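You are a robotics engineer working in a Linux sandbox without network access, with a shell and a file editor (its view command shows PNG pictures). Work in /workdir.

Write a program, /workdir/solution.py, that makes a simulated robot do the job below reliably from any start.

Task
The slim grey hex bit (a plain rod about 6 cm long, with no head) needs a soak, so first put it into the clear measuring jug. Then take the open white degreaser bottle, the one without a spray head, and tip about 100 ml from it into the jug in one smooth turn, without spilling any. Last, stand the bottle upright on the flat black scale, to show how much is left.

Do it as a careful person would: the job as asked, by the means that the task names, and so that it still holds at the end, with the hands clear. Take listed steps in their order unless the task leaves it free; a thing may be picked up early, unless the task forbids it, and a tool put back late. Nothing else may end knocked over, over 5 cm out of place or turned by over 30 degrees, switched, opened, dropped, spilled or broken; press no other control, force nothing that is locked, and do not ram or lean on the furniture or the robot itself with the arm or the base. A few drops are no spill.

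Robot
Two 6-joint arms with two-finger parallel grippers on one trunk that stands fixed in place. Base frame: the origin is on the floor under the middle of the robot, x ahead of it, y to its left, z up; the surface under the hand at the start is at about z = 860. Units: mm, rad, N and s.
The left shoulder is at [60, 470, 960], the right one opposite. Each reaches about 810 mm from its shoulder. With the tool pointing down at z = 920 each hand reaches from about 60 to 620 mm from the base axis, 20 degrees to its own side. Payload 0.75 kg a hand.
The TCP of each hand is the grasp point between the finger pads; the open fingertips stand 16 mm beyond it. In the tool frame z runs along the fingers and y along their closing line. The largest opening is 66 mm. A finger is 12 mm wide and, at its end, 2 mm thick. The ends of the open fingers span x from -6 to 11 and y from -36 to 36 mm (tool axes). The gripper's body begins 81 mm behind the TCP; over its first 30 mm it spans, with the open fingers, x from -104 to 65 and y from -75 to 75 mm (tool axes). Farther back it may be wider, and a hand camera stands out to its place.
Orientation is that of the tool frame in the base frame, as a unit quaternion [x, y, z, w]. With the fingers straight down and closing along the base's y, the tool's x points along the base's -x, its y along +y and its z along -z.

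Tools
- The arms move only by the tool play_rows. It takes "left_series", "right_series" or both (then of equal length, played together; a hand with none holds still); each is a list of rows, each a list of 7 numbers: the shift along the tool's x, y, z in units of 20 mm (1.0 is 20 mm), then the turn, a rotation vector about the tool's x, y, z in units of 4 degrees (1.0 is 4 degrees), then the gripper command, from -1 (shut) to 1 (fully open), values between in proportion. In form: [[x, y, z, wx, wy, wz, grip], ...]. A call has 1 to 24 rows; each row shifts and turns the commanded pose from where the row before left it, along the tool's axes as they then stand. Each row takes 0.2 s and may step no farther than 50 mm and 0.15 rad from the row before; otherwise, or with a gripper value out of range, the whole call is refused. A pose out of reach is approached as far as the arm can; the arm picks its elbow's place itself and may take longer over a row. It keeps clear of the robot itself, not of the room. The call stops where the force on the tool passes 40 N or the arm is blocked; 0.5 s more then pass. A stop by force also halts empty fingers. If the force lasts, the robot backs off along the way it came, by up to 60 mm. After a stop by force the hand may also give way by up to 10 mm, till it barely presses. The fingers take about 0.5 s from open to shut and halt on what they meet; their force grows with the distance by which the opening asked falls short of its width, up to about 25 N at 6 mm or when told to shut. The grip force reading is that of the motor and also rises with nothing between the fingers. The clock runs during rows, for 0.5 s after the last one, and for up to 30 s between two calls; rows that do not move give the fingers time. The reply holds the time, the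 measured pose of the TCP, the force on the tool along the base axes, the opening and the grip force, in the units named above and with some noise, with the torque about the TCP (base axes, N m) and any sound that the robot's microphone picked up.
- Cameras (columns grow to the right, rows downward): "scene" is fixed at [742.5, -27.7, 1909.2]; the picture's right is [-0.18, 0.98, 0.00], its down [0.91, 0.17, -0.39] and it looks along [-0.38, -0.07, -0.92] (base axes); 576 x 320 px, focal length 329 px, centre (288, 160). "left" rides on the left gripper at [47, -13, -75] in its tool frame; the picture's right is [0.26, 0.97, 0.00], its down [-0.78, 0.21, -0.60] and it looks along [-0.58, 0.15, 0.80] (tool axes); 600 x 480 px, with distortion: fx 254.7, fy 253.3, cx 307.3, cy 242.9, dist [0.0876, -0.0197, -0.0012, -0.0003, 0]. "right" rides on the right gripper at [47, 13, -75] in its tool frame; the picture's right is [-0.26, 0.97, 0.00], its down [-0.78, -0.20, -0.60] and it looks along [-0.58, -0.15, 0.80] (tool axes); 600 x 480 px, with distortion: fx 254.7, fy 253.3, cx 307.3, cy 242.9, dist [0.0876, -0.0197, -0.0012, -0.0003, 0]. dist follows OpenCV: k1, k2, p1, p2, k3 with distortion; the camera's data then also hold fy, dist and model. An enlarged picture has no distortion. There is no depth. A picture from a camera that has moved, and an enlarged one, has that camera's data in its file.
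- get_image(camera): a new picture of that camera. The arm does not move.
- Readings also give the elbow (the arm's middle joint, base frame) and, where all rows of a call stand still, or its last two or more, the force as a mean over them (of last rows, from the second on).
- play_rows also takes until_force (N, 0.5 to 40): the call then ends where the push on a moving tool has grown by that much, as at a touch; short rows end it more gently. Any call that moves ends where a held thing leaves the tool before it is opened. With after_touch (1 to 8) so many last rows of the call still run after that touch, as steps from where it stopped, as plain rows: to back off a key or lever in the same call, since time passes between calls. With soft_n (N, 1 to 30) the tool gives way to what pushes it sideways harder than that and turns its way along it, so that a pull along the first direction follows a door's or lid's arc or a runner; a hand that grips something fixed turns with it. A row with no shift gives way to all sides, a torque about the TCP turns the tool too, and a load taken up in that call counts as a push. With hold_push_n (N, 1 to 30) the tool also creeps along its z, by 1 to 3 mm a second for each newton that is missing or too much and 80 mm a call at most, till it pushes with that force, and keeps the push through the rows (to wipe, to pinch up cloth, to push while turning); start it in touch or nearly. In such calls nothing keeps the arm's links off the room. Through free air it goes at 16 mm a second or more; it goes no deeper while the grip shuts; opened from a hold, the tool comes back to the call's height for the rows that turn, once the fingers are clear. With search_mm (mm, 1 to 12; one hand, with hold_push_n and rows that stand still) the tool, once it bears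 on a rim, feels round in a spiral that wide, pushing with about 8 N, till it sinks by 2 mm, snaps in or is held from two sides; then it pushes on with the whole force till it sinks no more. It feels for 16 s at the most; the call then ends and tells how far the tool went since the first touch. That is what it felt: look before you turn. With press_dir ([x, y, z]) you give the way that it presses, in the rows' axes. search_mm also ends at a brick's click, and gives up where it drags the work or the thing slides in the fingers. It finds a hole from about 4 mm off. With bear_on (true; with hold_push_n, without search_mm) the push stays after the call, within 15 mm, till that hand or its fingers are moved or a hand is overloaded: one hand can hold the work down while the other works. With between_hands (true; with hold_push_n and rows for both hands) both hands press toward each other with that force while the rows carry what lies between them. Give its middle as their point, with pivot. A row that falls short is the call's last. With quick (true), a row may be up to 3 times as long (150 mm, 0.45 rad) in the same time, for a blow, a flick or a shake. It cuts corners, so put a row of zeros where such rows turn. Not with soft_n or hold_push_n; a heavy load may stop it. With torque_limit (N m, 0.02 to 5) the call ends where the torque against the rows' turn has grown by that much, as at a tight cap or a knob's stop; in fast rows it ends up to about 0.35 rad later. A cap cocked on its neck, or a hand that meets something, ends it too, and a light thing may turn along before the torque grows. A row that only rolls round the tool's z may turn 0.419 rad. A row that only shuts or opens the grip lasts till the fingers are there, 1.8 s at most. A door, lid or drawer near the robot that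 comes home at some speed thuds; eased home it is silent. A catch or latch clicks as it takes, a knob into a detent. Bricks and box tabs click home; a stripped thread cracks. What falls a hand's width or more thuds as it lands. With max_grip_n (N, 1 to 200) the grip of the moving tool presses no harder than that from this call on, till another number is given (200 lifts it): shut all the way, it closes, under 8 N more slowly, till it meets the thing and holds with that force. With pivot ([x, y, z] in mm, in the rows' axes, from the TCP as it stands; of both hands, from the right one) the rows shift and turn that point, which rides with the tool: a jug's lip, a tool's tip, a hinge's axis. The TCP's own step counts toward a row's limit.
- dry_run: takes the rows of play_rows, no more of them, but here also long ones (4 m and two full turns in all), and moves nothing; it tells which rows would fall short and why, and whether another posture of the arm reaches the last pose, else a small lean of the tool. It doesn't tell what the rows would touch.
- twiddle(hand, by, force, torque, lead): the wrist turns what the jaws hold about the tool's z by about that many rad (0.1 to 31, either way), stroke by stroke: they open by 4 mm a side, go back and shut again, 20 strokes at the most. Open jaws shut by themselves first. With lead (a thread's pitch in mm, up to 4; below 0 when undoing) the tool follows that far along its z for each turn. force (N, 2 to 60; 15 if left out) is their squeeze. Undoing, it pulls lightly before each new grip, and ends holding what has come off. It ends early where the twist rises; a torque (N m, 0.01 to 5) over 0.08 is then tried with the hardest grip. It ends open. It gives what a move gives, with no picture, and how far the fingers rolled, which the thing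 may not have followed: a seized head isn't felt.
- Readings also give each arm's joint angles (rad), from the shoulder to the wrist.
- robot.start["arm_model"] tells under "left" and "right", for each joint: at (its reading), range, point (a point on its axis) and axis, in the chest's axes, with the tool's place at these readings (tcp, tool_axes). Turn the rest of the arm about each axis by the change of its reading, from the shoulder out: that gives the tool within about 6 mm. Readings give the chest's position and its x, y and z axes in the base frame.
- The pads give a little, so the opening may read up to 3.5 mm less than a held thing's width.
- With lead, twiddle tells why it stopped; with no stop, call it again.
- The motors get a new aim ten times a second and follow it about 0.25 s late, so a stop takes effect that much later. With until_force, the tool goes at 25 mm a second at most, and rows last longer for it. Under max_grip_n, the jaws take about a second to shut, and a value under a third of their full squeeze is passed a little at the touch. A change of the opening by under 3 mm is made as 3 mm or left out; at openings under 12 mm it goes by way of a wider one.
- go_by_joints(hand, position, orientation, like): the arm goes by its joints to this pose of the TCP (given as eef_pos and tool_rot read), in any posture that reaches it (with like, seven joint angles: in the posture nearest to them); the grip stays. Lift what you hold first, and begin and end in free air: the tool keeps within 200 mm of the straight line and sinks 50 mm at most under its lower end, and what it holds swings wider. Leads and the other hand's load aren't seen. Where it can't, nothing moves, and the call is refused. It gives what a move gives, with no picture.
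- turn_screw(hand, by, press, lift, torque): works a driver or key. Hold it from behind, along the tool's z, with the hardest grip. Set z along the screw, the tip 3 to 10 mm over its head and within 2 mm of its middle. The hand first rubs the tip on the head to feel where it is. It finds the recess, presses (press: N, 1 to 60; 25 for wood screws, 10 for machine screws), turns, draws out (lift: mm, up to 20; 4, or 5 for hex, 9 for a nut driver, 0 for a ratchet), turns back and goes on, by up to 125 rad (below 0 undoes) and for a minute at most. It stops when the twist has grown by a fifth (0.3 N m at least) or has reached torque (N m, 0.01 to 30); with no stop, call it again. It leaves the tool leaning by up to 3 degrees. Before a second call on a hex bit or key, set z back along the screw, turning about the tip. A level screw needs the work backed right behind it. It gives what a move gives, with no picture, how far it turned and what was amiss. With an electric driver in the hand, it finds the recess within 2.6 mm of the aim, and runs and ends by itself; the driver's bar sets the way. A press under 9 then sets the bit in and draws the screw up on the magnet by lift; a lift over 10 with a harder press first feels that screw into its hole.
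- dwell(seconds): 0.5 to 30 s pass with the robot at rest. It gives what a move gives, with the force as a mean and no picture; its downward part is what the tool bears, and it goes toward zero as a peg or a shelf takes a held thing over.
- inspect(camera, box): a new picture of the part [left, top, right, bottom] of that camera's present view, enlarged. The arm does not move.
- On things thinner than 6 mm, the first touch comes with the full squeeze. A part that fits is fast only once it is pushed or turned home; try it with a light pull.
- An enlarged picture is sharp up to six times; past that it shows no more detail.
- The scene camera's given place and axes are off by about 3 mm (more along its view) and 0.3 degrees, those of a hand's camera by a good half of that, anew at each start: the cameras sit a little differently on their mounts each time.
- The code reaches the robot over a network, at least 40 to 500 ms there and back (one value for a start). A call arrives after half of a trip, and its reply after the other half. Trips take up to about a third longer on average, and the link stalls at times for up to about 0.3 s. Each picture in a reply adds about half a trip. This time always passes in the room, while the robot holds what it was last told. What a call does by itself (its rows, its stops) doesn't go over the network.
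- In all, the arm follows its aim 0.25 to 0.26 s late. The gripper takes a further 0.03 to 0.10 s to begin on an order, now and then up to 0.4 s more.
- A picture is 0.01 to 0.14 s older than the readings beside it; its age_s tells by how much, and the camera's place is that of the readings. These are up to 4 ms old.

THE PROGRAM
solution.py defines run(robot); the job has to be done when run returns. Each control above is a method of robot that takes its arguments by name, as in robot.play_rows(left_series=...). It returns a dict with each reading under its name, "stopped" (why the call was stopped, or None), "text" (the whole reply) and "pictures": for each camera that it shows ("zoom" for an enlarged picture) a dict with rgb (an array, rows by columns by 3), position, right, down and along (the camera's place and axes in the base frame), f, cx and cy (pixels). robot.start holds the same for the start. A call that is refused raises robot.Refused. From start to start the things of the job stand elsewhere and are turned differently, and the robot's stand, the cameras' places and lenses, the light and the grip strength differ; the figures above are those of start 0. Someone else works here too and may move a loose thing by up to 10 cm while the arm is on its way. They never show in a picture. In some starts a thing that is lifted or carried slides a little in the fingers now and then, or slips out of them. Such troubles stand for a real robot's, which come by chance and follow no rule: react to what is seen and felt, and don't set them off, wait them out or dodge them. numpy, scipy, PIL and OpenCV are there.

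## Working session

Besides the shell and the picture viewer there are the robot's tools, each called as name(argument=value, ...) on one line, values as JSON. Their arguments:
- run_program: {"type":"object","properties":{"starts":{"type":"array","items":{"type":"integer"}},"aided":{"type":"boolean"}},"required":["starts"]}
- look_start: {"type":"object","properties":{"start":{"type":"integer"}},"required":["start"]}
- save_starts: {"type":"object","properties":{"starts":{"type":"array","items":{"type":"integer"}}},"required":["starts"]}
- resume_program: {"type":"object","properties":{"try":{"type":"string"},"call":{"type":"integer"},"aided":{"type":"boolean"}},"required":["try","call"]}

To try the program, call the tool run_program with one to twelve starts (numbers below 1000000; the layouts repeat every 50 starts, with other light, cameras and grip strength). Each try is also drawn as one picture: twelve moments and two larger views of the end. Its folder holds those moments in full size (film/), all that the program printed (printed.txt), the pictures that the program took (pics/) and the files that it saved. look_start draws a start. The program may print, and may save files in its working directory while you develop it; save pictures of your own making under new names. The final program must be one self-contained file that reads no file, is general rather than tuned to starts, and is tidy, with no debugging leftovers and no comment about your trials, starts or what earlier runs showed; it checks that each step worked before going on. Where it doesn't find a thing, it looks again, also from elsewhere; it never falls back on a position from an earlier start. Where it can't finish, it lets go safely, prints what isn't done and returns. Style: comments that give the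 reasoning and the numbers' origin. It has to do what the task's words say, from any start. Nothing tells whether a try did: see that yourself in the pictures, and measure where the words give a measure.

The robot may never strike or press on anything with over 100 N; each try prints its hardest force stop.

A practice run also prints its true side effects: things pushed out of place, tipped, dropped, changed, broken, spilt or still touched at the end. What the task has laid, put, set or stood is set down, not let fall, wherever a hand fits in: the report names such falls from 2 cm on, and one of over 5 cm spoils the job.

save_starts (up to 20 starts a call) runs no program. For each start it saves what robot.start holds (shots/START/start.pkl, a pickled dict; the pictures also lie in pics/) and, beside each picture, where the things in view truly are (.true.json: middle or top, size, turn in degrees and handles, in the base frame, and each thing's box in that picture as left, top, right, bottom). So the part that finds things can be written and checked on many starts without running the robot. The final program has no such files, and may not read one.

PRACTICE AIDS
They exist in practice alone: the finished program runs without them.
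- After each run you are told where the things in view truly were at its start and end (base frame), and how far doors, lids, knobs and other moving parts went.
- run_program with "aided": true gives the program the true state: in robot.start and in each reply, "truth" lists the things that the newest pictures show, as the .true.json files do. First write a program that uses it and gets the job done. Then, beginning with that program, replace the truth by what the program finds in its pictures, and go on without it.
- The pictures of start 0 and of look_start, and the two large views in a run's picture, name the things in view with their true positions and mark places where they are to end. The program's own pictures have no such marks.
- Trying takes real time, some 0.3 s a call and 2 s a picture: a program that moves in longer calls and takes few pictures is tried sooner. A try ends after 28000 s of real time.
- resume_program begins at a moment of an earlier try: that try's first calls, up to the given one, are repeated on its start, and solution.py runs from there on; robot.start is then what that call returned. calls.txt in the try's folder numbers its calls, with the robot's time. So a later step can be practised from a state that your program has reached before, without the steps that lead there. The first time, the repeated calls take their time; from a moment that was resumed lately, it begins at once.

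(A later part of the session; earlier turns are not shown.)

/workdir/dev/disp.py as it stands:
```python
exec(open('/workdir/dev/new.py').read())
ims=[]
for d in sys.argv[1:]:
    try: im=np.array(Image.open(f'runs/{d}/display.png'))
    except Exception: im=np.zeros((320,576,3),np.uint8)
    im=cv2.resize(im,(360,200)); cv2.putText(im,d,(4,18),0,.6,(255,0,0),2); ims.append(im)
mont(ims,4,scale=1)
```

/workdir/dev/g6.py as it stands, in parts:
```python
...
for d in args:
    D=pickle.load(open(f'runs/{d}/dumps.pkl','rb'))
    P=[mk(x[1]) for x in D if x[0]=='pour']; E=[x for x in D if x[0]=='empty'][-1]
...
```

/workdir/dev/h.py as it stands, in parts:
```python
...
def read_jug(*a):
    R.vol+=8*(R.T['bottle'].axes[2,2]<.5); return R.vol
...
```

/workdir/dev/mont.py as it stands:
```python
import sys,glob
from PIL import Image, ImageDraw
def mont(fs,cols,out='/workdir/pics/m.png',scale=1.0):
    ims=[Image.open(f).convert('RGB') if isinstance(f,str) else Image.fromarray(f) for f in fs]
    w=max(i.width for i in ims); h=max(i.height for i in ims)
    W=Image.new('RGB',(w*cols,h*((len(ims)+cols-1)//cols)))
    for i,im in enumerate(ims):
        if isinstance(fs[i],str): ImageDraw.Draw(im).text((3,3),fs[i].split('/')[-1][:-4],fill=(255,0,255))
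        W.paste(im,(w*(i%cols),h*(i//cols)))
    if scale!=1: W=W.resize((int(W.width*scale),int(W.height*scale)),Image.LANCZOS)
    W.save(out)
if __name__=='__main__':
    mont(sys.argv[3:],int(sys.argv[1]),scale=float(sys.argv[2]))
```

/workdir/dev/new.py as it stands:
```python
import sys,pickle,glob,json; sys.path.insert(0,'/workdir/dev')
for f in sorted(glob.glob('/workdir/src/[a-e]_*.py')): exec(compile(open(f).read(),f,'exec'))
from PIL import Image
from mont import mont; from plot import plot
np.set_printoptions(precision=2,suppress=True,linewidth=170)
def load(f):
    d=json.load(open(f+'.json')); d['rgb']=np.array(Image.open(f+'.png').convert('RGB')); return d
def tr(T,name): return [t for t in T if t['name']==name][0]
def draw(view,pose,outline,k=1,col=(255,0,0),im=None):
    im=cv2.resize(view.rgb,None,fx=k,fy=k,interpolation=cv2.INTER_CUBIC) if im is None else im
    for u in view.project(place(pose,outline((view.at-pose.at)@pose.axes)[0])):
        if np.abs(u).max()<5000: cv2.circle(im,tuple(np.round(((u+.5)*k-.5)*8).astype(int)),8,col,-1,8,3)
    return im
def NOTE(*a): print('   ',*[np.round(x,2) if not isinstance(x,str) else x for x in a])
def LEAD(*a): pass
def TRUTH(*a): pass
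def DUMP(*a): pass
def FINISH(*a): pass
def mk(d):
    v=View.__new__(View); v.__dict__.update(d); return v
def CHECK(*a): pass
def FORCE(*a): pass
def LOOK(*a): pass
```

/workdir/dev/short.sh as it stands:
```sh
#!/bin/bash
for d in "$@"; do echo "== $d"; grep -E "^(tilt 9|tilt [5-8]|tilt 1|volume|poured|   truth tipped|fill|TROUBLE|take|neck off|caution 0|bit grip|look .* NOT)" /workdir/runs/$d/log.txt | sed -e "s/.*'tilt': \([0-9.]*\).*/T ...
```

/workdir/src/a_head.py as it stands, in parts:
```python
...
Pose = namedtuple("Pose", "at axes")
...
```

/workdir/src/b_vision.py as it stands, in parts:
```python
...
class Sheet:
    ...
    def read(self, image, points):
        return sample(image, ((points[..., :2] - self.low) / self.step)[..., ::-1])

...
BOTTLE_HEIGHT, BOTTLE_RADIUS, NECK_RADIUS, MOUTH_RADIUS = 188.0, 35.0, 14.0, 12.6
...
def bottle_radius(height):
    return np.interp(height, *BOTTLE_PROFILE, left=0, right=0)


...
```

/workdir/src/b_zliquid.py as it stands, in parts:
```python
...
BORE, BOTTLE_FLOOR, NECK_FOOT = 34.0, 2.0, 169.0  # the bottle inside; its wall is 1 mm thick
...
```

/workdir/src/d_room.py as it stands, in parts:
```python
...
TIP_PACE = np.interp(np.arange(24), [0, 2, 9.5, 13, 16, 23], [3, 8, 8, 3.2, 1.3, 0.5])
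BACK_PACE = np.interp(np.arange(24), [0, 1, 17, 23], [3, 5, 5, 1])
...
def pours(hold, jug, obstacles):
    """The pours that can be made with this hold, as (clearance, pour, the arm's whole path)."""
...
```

```bash
cd /workdir && R=$(cd runs; ls -d 022_*); dev/short.sh $R; python3 dev/disp.py $R; for r in 022_start555505 022_start310010 022_start811 022_start424212 022_start999913; do echo "== $r"; grep -E "^(neck gap|held|TROUBLE|scale bared)" runs/$r/log.txt | cut -c1-70; done
```

```text
== 022_start123451
bit grip left | fill 65.0 0.06 | take right 25.0 0.0 | neck off -0.43 12.74 26.9 | tilt 94.59 94.23 | TT 94 | 44 52 63 71 79 86 lag 0.3 poured 100.0 111.69 | take left -48.0 0.2 | unlocated 2
== 022_start310010
bit grip left | fill 65.5 0.06 | take left 25.0 0.0 | 
   TROUBLE the left hand was stopped: stopped in row 1 (left hand): the held thing left the tool; the commanded pose is now
   take left 25.0 0.0 | 
   TROUBLE the left hand was stopped: stopped in row 9 (left hand): the held thing left the tool; the commanded pose is now
   take left -48.0 0.0 | neck off -11.17 11.06 26.6 | 
   TROUBLE the bottle has slid in the fingers
   take left -62.0 0.0 | 
   TROUBLE the left hand was stopped: stopped in row 4 (left hand): the held thing left the tool; the commanded pose is now
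   take left -62.0 0.0 | neck off -0.9 12.6 27.8 | tilt 94.46 93.25 | TT 94 | 55 58 65 70 77 83 89 lag 0.33 poured 100.0 112.6 | unlocated 10
== 022_start424212
bit grip left | fill 65.0 0.06 | take left 18.0 0.0 | neck off -3.03 11.52 27.4 | 
   TROUBLE the bottle has slid in the fingers
   take left -25.0 0.0 | neck off -1.96 14.33 27.1 | tilt 94.59 92.66 | TT 92 | 38 40 46 48 tilt 96.19 97.27 | 83 93 lag 0.35 poured 100.0 116.43 | unlocated 4
== 022_start555505
bit grip left | fill 65.5 0.05 | take right 25.0 0.0 | 
   TROUBLE the right hand was stopped: stopped in row 5 (right hand): the held thing left the tool; the commanded pose is n
   take right 25.0 0.0 | 
   TROUBLE the right hand was stopped: stopped in row 3 (right hand): the held thing left the tool; the commanded pose is n
   take right 25.0 0.0 | neck off -4.89 14.12 26.9 | 
   TROUBLE the bottle has slid in the fingers
   take right 25.0 0.0 | neck off 0.41 13.73 26.9 | tilt 94.46 93.64 | TT 94 | 49 63 74 81 lag 0.6 poured 100.0 105.06 | unlocated 5
== 022_start70002
bit grip left | fill 65.5 0.05 | take right 25.0 0.0 | neck off -0.34 12.19 27.0 | tilt 94.46 93.79 | TT 93 | 50 46 54 59 tilt 96.07 96.01 | 83 89 lag 0.27 poured 100.0 105.69 | unlocated 3
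== 022_start811
bit grip left | fill 65.5 0.04 | take right -25.0 0.0 | neck off -12.5 11.33 26.9 | 
   TROUBLE the bottle has slid in the fingers
   take right -18.0 0.0 | neck off -0.83 13.24 26.9 | tilt 94.46 93.88 | TT 94 | 51 68 77 81 lag 0.52 poured 100.0 108.63 | 
   TROUBLE the scale is no longer where it was
   take right 25.0 0.0 | unlocated 9
== 022_start9008
bit grip left | fill 64.5 0.05 | take right -25.0 0.0 | neck off -0.33 13.3 27.5 | tilt 94.71 94.53 | TT 95 | 51 69 82 88 lag 0.35 poured 100.0 113.04 | unlocated 3
== 022_start999913
bit grip left | fill 65.0 0.05 | take left 25.0 0.0 | neck off -3.24 11.53 27.7 | 
   TROUBLE the bottle has slid in the fingers
   take left 18.0 0.0 | neck off -0.98 11.15 27.7 | tilt 94.59 94.5 | TT 95 | 46 63 62 69 74 78 84 87 91 lag 0.22 poured 100.0 125.53 | unlocated 2
== 022_start555505
neck gap 26.9 24.0
held [-12.2    0.91 176.51] [ 333.53 -144.94  874.48] 26.9
TROUBLE the right hand was stopped: stopped in row 5 (right hand): the
neck gap 26.9 24.4
TROUBLE the right hand was stopped: stopped in row 3 (right hand): the
neck gap 26.9 24.6
held [-12.24   1.13 175.76] [ 328.41 -148.21  871.79] 26.9
held [-12.82   0.6  182.82] [184.95 126.99 914.63] 26.9
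held [-14.1    0.5  181.81] [185.23 128.6  915.64] 26.9
TROUBLE the bottle has slid in the fingers
held [-12.13   1.39 183.43] [265.31  35.34 925.63] 26.9
neck gap 26.9 23.8
held [-11.92   0.84 176.44] [265.79  34.82 876.86] 26.9
held [-11.96   0.26 177.24] [180.67 130.63 921.79] 26.9
held [-13.73   0.35 176.34] [180.74 132.93 922.74] 26.9
held [-12.6    1.6  179.98] [572.3   34.55 922.37] 26.9
scale bared 8
== 022_start310010
neck gap 27.4 32.6
TROUBLE the left hand was stopped: stopped in row 1 (left hand): the h
neck gap 27.4 32.9
held [-11.68  -1.02 175.78] [ 415.3  -114.72  875.77] 27.4
TROUBLE the left hand was stopped: stopped in row 9 (left hand): the h
neck gap 26.6 33.3
held [-11.65  -0.97 177.58] [ 405.98 -102.12  871.85] 26.6
held [-11.69  -1.38 188.79] [451.46 211.43 918.27] 26.6
held [-11.05  -0.36 187.97] [449.97 211.01 919.12] 26.6
TROUBLE the bottle has slid in the fingers
held [-11.98  -1.55 188.93] [439.54 211.59 918.82] 26.6
neck gap 27.0 32.9
held [-11.43  -1.33 176.38] [435.29 212.48 870.35] 26.6
TROUBLE the left hand was stopped: stopped in row 4 (left hand): the h
neck gap 27.8 32.4
held [-13.    -1.18 177.34] [441.15 206.91 869.17] 27.8
held [-13.19  -0.97 178.11] [447.11 236.41 924.92] 27.8
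held [-12.6   -0.68 177.7 ] [446.71 236.8  925.34] 27.8
held [-13.56  -1.52 178.12] [589.15  49.5  921.13] 27.4
scale bared 0
== 022_start811
neck gap 26.9 26.0
held [-10.17  -2.49 189.9 ] [ 429.24 -234.82  860.34] 26.6
held [ -9.85  -3.52 189.81] [412.32  23.34 920.8 ] 26.9
held [-11.17  -4.26 189.48] [413.2   26.14 921.21] 26.9
TROUBLE the bottle has slid in the fingers
held [-10.36  -2.43 190.17] [394.37  19.73 920.63] 26.9
neck gap 26.9 25.5
held [-12.33  -2.43 177.16] [397.07  23.96 873.78] 26.9
held [-12.11  -2.16 178.24] [411.97  22.81 923.22] 26.9
held [-13.26  -2.21 177.75] [413.15  24.09 923.77] 26.9
held [-12.79  -2.05 179.17] [572.33  28.76 921.37] 26.9
scale bared 1655
TROUBLE the scale is no longer where it was
held [-12.17  -2.14 178.75] [628.77 -97.88 926.68] 26.9
neck gap 27.5 26.0
held [-12.66  -2.65 178.12] [628.26 -89.12 871.58] 27.5
held [-12.65  -2.24 178.87] [577.54  29.24 917.38] 27.5
scale bared 11
== 022_start424212
neck gap 27.4 32.8
held [-11.09   1.09 178.55] [ 352.78 -178.86  869.2 ] 27.4
held [-11.97   0.53 178.93] [378.95 286.32 929.16] 27.4
held [-11.5    0.34 180.16] [381.09 285.68 928.16] 27.4
TROUBLE the bottle has slid in the fingers
held [-12.96  -1.03 177.63] [399.8  339.72 926.29] 27.4
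neck gap 27.1 33.2
held [-13.48   1.06 179.07] [402.43 327.3  869.09] 27.1
held [-13.86   1.61 178.94] [454.18 105.99 915.49] 27.1
held [-14.34   1.06 178.96] [454.71 105.28 915.24] 27.1
held [-13.25   1.32 177.75] [618.76  70.48 921.91] 26.8
scale bared 0
== 022_start999913
neck gap 27.7 19.9
held [-11.3   -1.48 177.18] [ 408.44 -103.55  874.85] 27.7
held [-11.97  -1.21 177.52] [398.08 300.34 925.92] 27.7
held [-11.52  -1.42 180.13] [395.95 301.37 922.96] 27.7
TROUBLE the bottle has slid in the fingers
held [-12.08  -1.2  177.28] [395.48 301.12 921.73] 27.7
neck gap 27.7 20.2
held [-12.2   -1.31 176.02] [395.04 303.89 870.22] 27.7
held [-12.2   -1.52 176.52] [395.62 301.58 921.67] 27.7
held [-11.17  -2.14 177.91] [394.62 302.64 920.56] 27.7
held [-12.74  -1.09 176.35] [637.85 143.61 919.87] 27.5
scale bared 291
```

View /workdir/pics/m.png

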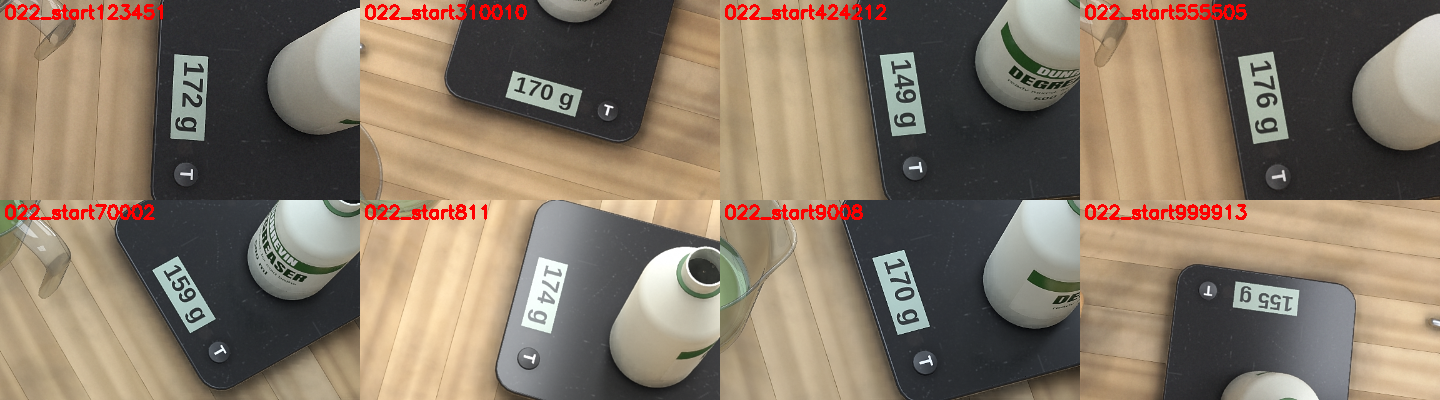

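```bash
cd /workdir && head -5 runs/022_start999913/calls.txt | cut -c1-200; cat > dev/g7.py <<'EOF'
exec(open('/workdir/dev/new.py').read())
def NOTE(*a): pass
ims=[]
for d in sys.argv[1:]:
    D=pickle.load(open(f'runs/{d}/dumps.pkl','rb'))
    P=[x for x in D if x[0]=='pour']; E=[x for x in D if x[0]=='empty'][-1]; jug=Pose(*E[2][0])
    for x in P[-4:]:
        v=mk(x[1]); im=v.rgb.copy()
        if v.axes[2,1]>0: im=np.ascontiguousarray(im[::-1,::-1])
        cv2.putText(im,f'{read_jug(v,jug):.0f}',(10,40),0,1.3,(255,0,0),3); ims.append(im[100:])
mont(ims,4,scale=0.7)
EOF
python3 dev/g7.py 022_start999913 022_start123451 022_start555505 022_start424212; grep -n "inspect" runs/022_start999913/calls.txt | tail -22 | cut -c1-120
```

```text
1 3.1 s play_rows
2 3.1 s get_image
3 3.2 s inspect
4 3.2 s inspect
5 3.3 s inspect
162:162 222.3 s inspect
165:165 224.2 s inspect
170:170 231.2 s inspect
171:171 231.3 s inspect
172:172 231.4 s inspect
175:175 232.8 s inspect
177:177 233.9 s inspect
179:179 239.3 s inspect
180:180 239.6 s inspect
181:181 239.9 s inspect
182:182 240.3 s inspect
183:183 240.6 s inspect
184:184 240.9 s inspect
185:185 241.2 s inspect
186:186 241.5 s inspect
187:187 241.8 s inspect
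189:189 247.7 s inspect
192:192 253.3 s inspect
196:196 260.6 s inspect
197:197 260.7 s inspect
206:206 279.9 s inspect
207:207 280.1 s inspect
```

View /workdir/pics/m.png

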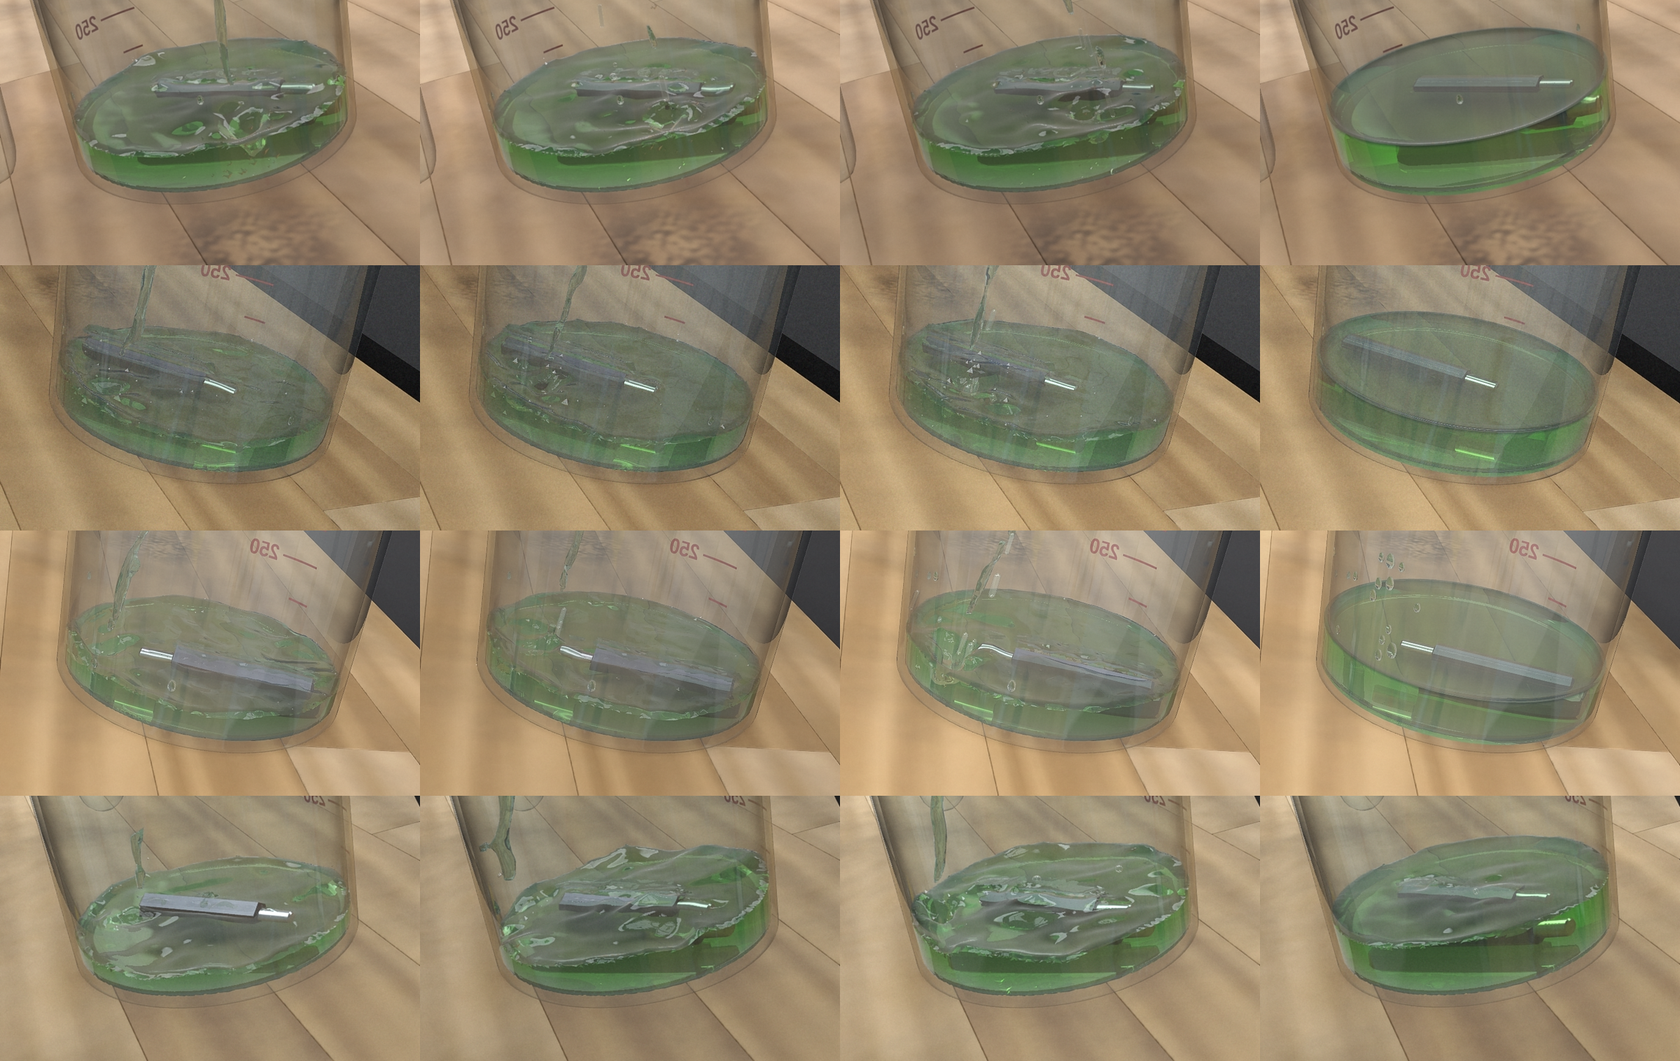

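```bash
cd /workdir && sed -n 166,190p runs/022_start999913/calls.txt | tr '\n' ';'; echo; cat > dev/g8.py <<'EOF'
exec(open('/workdir/dev/new.py').read())
import re
def NOTE(*a): pass
TRUE={'021_start4':162,'021_start53':168,'021_start19':166,'021_start0':160,'021_start9':149,'021_start6':164,'022_start123451':172,'022_start310010':170,'022_start424212':149,'022_start555505':176,'022_start70002':159,'022_start811':174,'022_start9008':170,'022_start999913':155}
out={}
for d,g in TRUE.items():
    C=[l.split() for l in open(f'runs/{d}/calls.txt')]; C=[(float(c[1]),c[3]) for c in C]
    k=max(i for i,c in enumerate(C) if c[1]=='dwell'); k0=k-4
    lag=(C[k-1][0]-C[k0+1][0])/2
    log=open(f'runs/{d}/log.txt').read(); vols=[float(x) for x in re.findall(r'^volume (\S+)',log,re.M)]; L=float(re.findall(r'^volume .* (\S+)$',log,re.M)[0])
    tl=[(float(a),float(b)) for a,b in re.findall(r'^tilt (\S+) (\S+)',log,re.M)]
    i=next(i for i in range(k+1,len(C)) if C[i][1]=='play_rows' and C[i][0]-C[i-1][0]>5.2)
    t0=C[i][0]; ts=[]; nud=[]; j=i+1
    while len(ts)<len(vols):
        (ts if C[j][1]=='inspect' else nud).append(C[j][0]-t0); j+=1
    back=C[j][0]-t0-5.3
    out[d]=dict(ts=np.array(ts),vols=np.array(vols),nud=nud,back=back,V=264-g,tl=tl,lag=lag)
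    print(d,'lag',round(lag,2),L,'dw',round(C[k][0]-C[k0][0],1),'tipdur',round(C[i][0]-C[i-1][0],1),np.round(ts,1),np.round(vols),np.round(nud,1),'back',round(back,1),264-g,[t[1] for t in tl[:-1]])
pickle.dump(out,open('dev/pours.pkl','wb'))
EOF
python3 dev/g8.py
```

```text
166 229.0 s play_rows;167 229.8 s play_rows;168 229.8 s get_image;169 231.2 s dwell;170 231.2 s inspect;171 231.3 s inspect;172 231.4 s inspect;173 232.5 s dwell;174 232.5 s get_image;175 232.8 s inspect;176 233.8 s play_rows;177 233.9 s inspect;178 239.3 s play_rows;179 239.3 s inspect;180 239.6 s inspect;181 239.9 s inspect;182 240.3 s inspect;183 240.6 s inspect;184 240.9 s inspect;185 241.2 s inspect;186 241.5 s inspect;187 241.8 s inspect;188 247.6 s play_rows;189 247.7 s inspect;190 252.5 s play_rows;
021_start4 lag 0.25 0.38 dw 1.9 tipdur 5.6 [1.1 1.4 1.7 2.  2.3] [73. 83. 86. 89. 95.] [1.] back 2.6 102 [94.95]
021_start53 lag 0.1 0.27 dw 1.5 tipdur 5.5 [0.1 0.4 0.8 1.1 1.4 1.7 2.  2.4 2.7 3.  3.3 3.7 4.  4.3 4.7 5.  5.3] [43. 53. 58. 63. 64. 70. 77. 78. 75. 83. 91. 82. 89. 74. 91. 88. 98.] [] back 5.6 96 [92.95]
021_start19 lag 0.1 0.25 dw 1.4 tipdur 5.4 [0.  0.3 0.6 0.9 1.2 1.5 1.8 2.1] [53. 71. 73. 79. 84. 89. 90. 95.] [] back 2.2 98 [94.01]
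021_start0 lag 0.6 0.76 dw 3.3 tipdur 5.9 [0.5 1.  1.7 2.3] [61. 70. 85. 94.] [] back 2.9 104 [93.62]
021_start9 lag 0.55 0.68 dw 3.0 tipdur 5.9 [0.3 0.9 1.4] [ 77.  87. 100.] [] back 2.0 115 [94.99]
021_start6 lag 0.15 0.27 dw 1.5 tipdur 5.5 [0.1 0.4 0.8 1.1 1.4 1.7 2.1 2.4 2.7 3.1 3.4] [48. 56. 62. 67. 70. 73. 82. 84. 88. 90. 98.] [] back 3.6 100 [93.84]
022_start123451 lag 0.15 0.3 dw 1.6 tipdur 5.5 [0.1 0.5 0.8 1.1 1.4 1.8] [44. 52. 63. 71. 79. 86.] [] back 2.3 92 [94.23]
022_start310010 lag 0.2 0.33 dw 1.7 tipdur 5.5 [0.1 0.4 0.8 1.1 1.4 1.7 2.1] [55. 58. 65. 70. 77. 83. 89.] [] back 2.6 94 [93.25]
022_start424212 lag 0.25 0.35 dw 1.8 tipdur 5.6 [0.1 0.4 0.7 1.  2.5 2.8] [38. 40. 46. 48. 83. 93.] [2.3] back 3.1 115 [92.66, 97.27]
022_start555505 lag 0.5 0.6 dw 2.7 tipdur 5.8 [0.3 0.8 1.3 1.8] [49. 63. 74. 81.] [] back 2.6 88 [93.64]
022_start70002 lag 0.15 0.27 dw 1.5 tipdur 5.4 [0.1 0.4 0.7 1.  2.4 2.7] [50. 46. 54. 59. 83. 89.] [2.3] back 3.2 105 [93.79, 96.01]
022_start811 lag 0.35 0.52 dw 2.4 tipdur 5.7 [0.2 0.7 1.1 1.5] [51. 68. 77. 81.] [] back 2.2 90 [93.88]
022_start9008 lag 0.25 0.35 dw 1.8 tipdur 5.5 [0.2 0.5 0.9 1.2] [51. 69. 82. 88.] [] back 1.5 94 [94.53]
022_start999913 lag 0.1 0.22 dw 1.3 tipdur 5.4 [0.  0.3 0.6 1.  1.3 1.6 1.9 2.2 2.5] [46. 63. 62. 69. 74. 78. 84. 87. 91.] [] back 3.0 109 [94.5]
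```

```bash
cd /workdir && cat > dev/g9.py <<'EOF'
exec(open('/workdir/dev/new.py').read())
from scipy.optimize import brentq
from scipy.interpolate import RegularGridInterpolator as RGI
P=pickle.load(open('dev/pours.pkl','rb'))
P['021_start4']['ts']-=0; 
height,across=np.meshgrid(np.arange(BOTTLE_FLOOR+.5,BOTTLE_HEIGHT,1),np.arange(-BORE,BORE,0.25)+0.125)
cells=2*np.sqrt(np.maximum((bottle_radius(height)-1)**2-across**2,0))/4000
TS=np.arange(50,112,1.); VS=np.arange(20,520,2.); HH=[]
for t in np.radians(TS):
    z=((height-BOTTLE_HEIGHT)*np.cos(t)-(across-MOUTH_RADIUS)*np.sin(t)).ravel(); o=z.argsort(); HH.append(np.interp(VS,np.cumsum(cells.ravel()[o]),z[o]))
HEAD=RGI((TS,VS),np.array(HH),bounds_error=False,fill_value=-9)
def sim(p,d,Cd,fill=230,n=2):
    T=[t[1]+d for t in p['tl'][:-1]]
    k=list(-5.3+0.2*np.arange(25)+0.25); a=list(np.r_[0,np.cumsum(TIP_PACE)/TIP_PACE.sum()]*T[0])
    if len(T)>1: k+=[p['nud'][0]-1.1+.25,p['nud'][0]-.5+.25]; a+=[T[0],T[1]]
    k+=list(p['back']+.25+0.2*np.arange(25)); a+=list(T[-1]*(1-np.r_[0,np.cumsum(BACK_PACE)/BACK_PACE.sum()]))
    t=np.arange(-4,p['back']+1.6,.04); tilt=np.interp(t,k,a); V=[0]
    for x in tilt[:-1]:
        H=max(HEAD((x,fill-V[-1])),0); V.append(V[-1]+.04*Cd*.551*42*(H/6.5)**n)
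    return t,np.array(V)
if __name__=='__main__':
  for Cd,n in((.3,2),(.45,2),(.6,2),(.45,1.5),(.6,1.5)):
    ds=[];R=[]
    for k,p in P.items():
        d=brentq(lambda d:sim(p,d,Cd,n=n)[1][-1]-p['V'],-8,10,xtol=.02); t,V=sim(p,d,Cd,n=n); ds.append(d)
        m=np.interp(p['ts']-p['lag']*.67-.07-.2,t,V); R+=list(zip(m,p['vols']-m))
        if (Cd,n)==(.45,2): print(k,round(d,1),m.round(),(p['vols']-m).round(),'flow',round((np.interp(p['back'],t,V)-np.interp(p['back']-.5,t,V))*2,1),'after',round(V[-1]-np.interp(p['back'],t,V),1))
    R=np.array(R); print(Cd,n,'d',np.mean(ds).round(2),np.std(ds).round(2),[(a,R[(R[:,0]>a)&(R[:,0]<=a+10),1].mean().round(1),R[(R[:,0]>a)&(R[:,0]<=a+10),1].std().round(1)) for a in range(50,100,10)])
EOF
python3 dev/g9.py 2>&1 | sed 's/np.float64//g'
```

```text
0.3 2 d 0.85 0.46 [(50, (14.4), (4.0)), (60, (12.1), (4.7)), (70, (9.7), (4.8)), (80, (5.3), (6.3)), (90, (3.4), (5.0))]
021_start4 -0.8 [67. 74. 79. 84. 89.] [6. 9. 7. 4. 6.] flow 12.1 after 3.7
021_start53 -0.4 [26. 34. 44. 49. 55. 59. 64. 69. 72. 75. 78. 81. 83. 85. 88. 90. 91.] [ 17.  18.  14.  13.   9.  10.  13.   9.   3.   8.  13.   1.   6. -12.   3.  -2.   6.] flow 4.8 after 1.4
021_start19 0.1 [36. 47. 57. 65. 72. 78. 83. 88.] [16. 23. 16. 15. 13. 11.  8.  7.] flow 13.9 after 4.3
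021_start0 0.4 [42. 58. 74. 85.] [19. 12. 11.  9.] flow 10.9 after 3.3
021_start9 0.4 [49. 72. 86.] [28. 15. 14.] flow 16.2 after 5.0
021_start6 -0.4 [33. 42. 53. 60. 66. 71. 78. 82. 85. 90. 93.] [15. 14.  9.  7.  4.  2.  4.  3.  3.  0.  5.] flow 8.4 after 2.6
022_start123451 -0.6 [35. 48. 56. 63. 69. 76.] [ 9.  4.  7.  8. 10. 10.] flow 13.0 after 4.0
022_start310010 0.4 [33. 43. 54. 61. 67. 73. 79.] [22. 16. 11.  8. 10. 10. 10.] flow 11.6 after 3.6
022_start424212 -0.7 [18. 26. 32. 38. 69. 82.] [20. 14. 13. 10. 13. 11.] flow 29.6 after 9.2
022_start555505 -0.4 [30. 44. 56. 66.] [19. 18. 17. 15.] flow 11.3 after 3.5
022_start70002 -1.0 [26. 35. 42. 49. 75. 82.] [23. 11. 12. 10.  8.  6.] flow 18.0 after 5.6
022_start811 -0.3 [33. 49. 59. 67.] [18. 19. 18. 14.] flow 13.4 after 4.1
022_start9008 -0.1 [43. 54. 66. 74.] [ 8. 15. 16. 14.] flow 18.8 after 5.9
022_start999913 -0.2 [38. 49. 59. 70. 76. 82. 88. 92. 96.] [ 8. 13.  3. -0. -2. -4. -4. -5. -6.] flow 10.7 after 3.3
0.45 2 d -0.25 0.44 [(50, (11.6), (4.5)), (60, (9.9), (4.4)), (70, (8.6), (4.5)), (80, (3.3), (6.0)), (90, (0.2), (5.6))]
0.6 2 d -0.89 0.45 [(50, (12.1), (6.0)), (60, (8.7), (4.8)), (70, (6.2), (5.1)), (80, (2.6), (6.3)), (90, (-0.4), (5.0))]
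0.45 1.5 d 0.3 0.51 [(50, (16.1), (4.1)), (60, (14.4), (4.3)), (70, (10.4), (4.6)), (80, (6.3), (6.6)), (90, (4.3), (4.5))]
0.6 1.5 d -0.64 0.46 [(50, (13.7), (4.1)), (60, (12.5), (4.7)), (70, (9.0), (4.9)), (80, (5.5), (6.5)), (90, (1.4), (4.9))]
```

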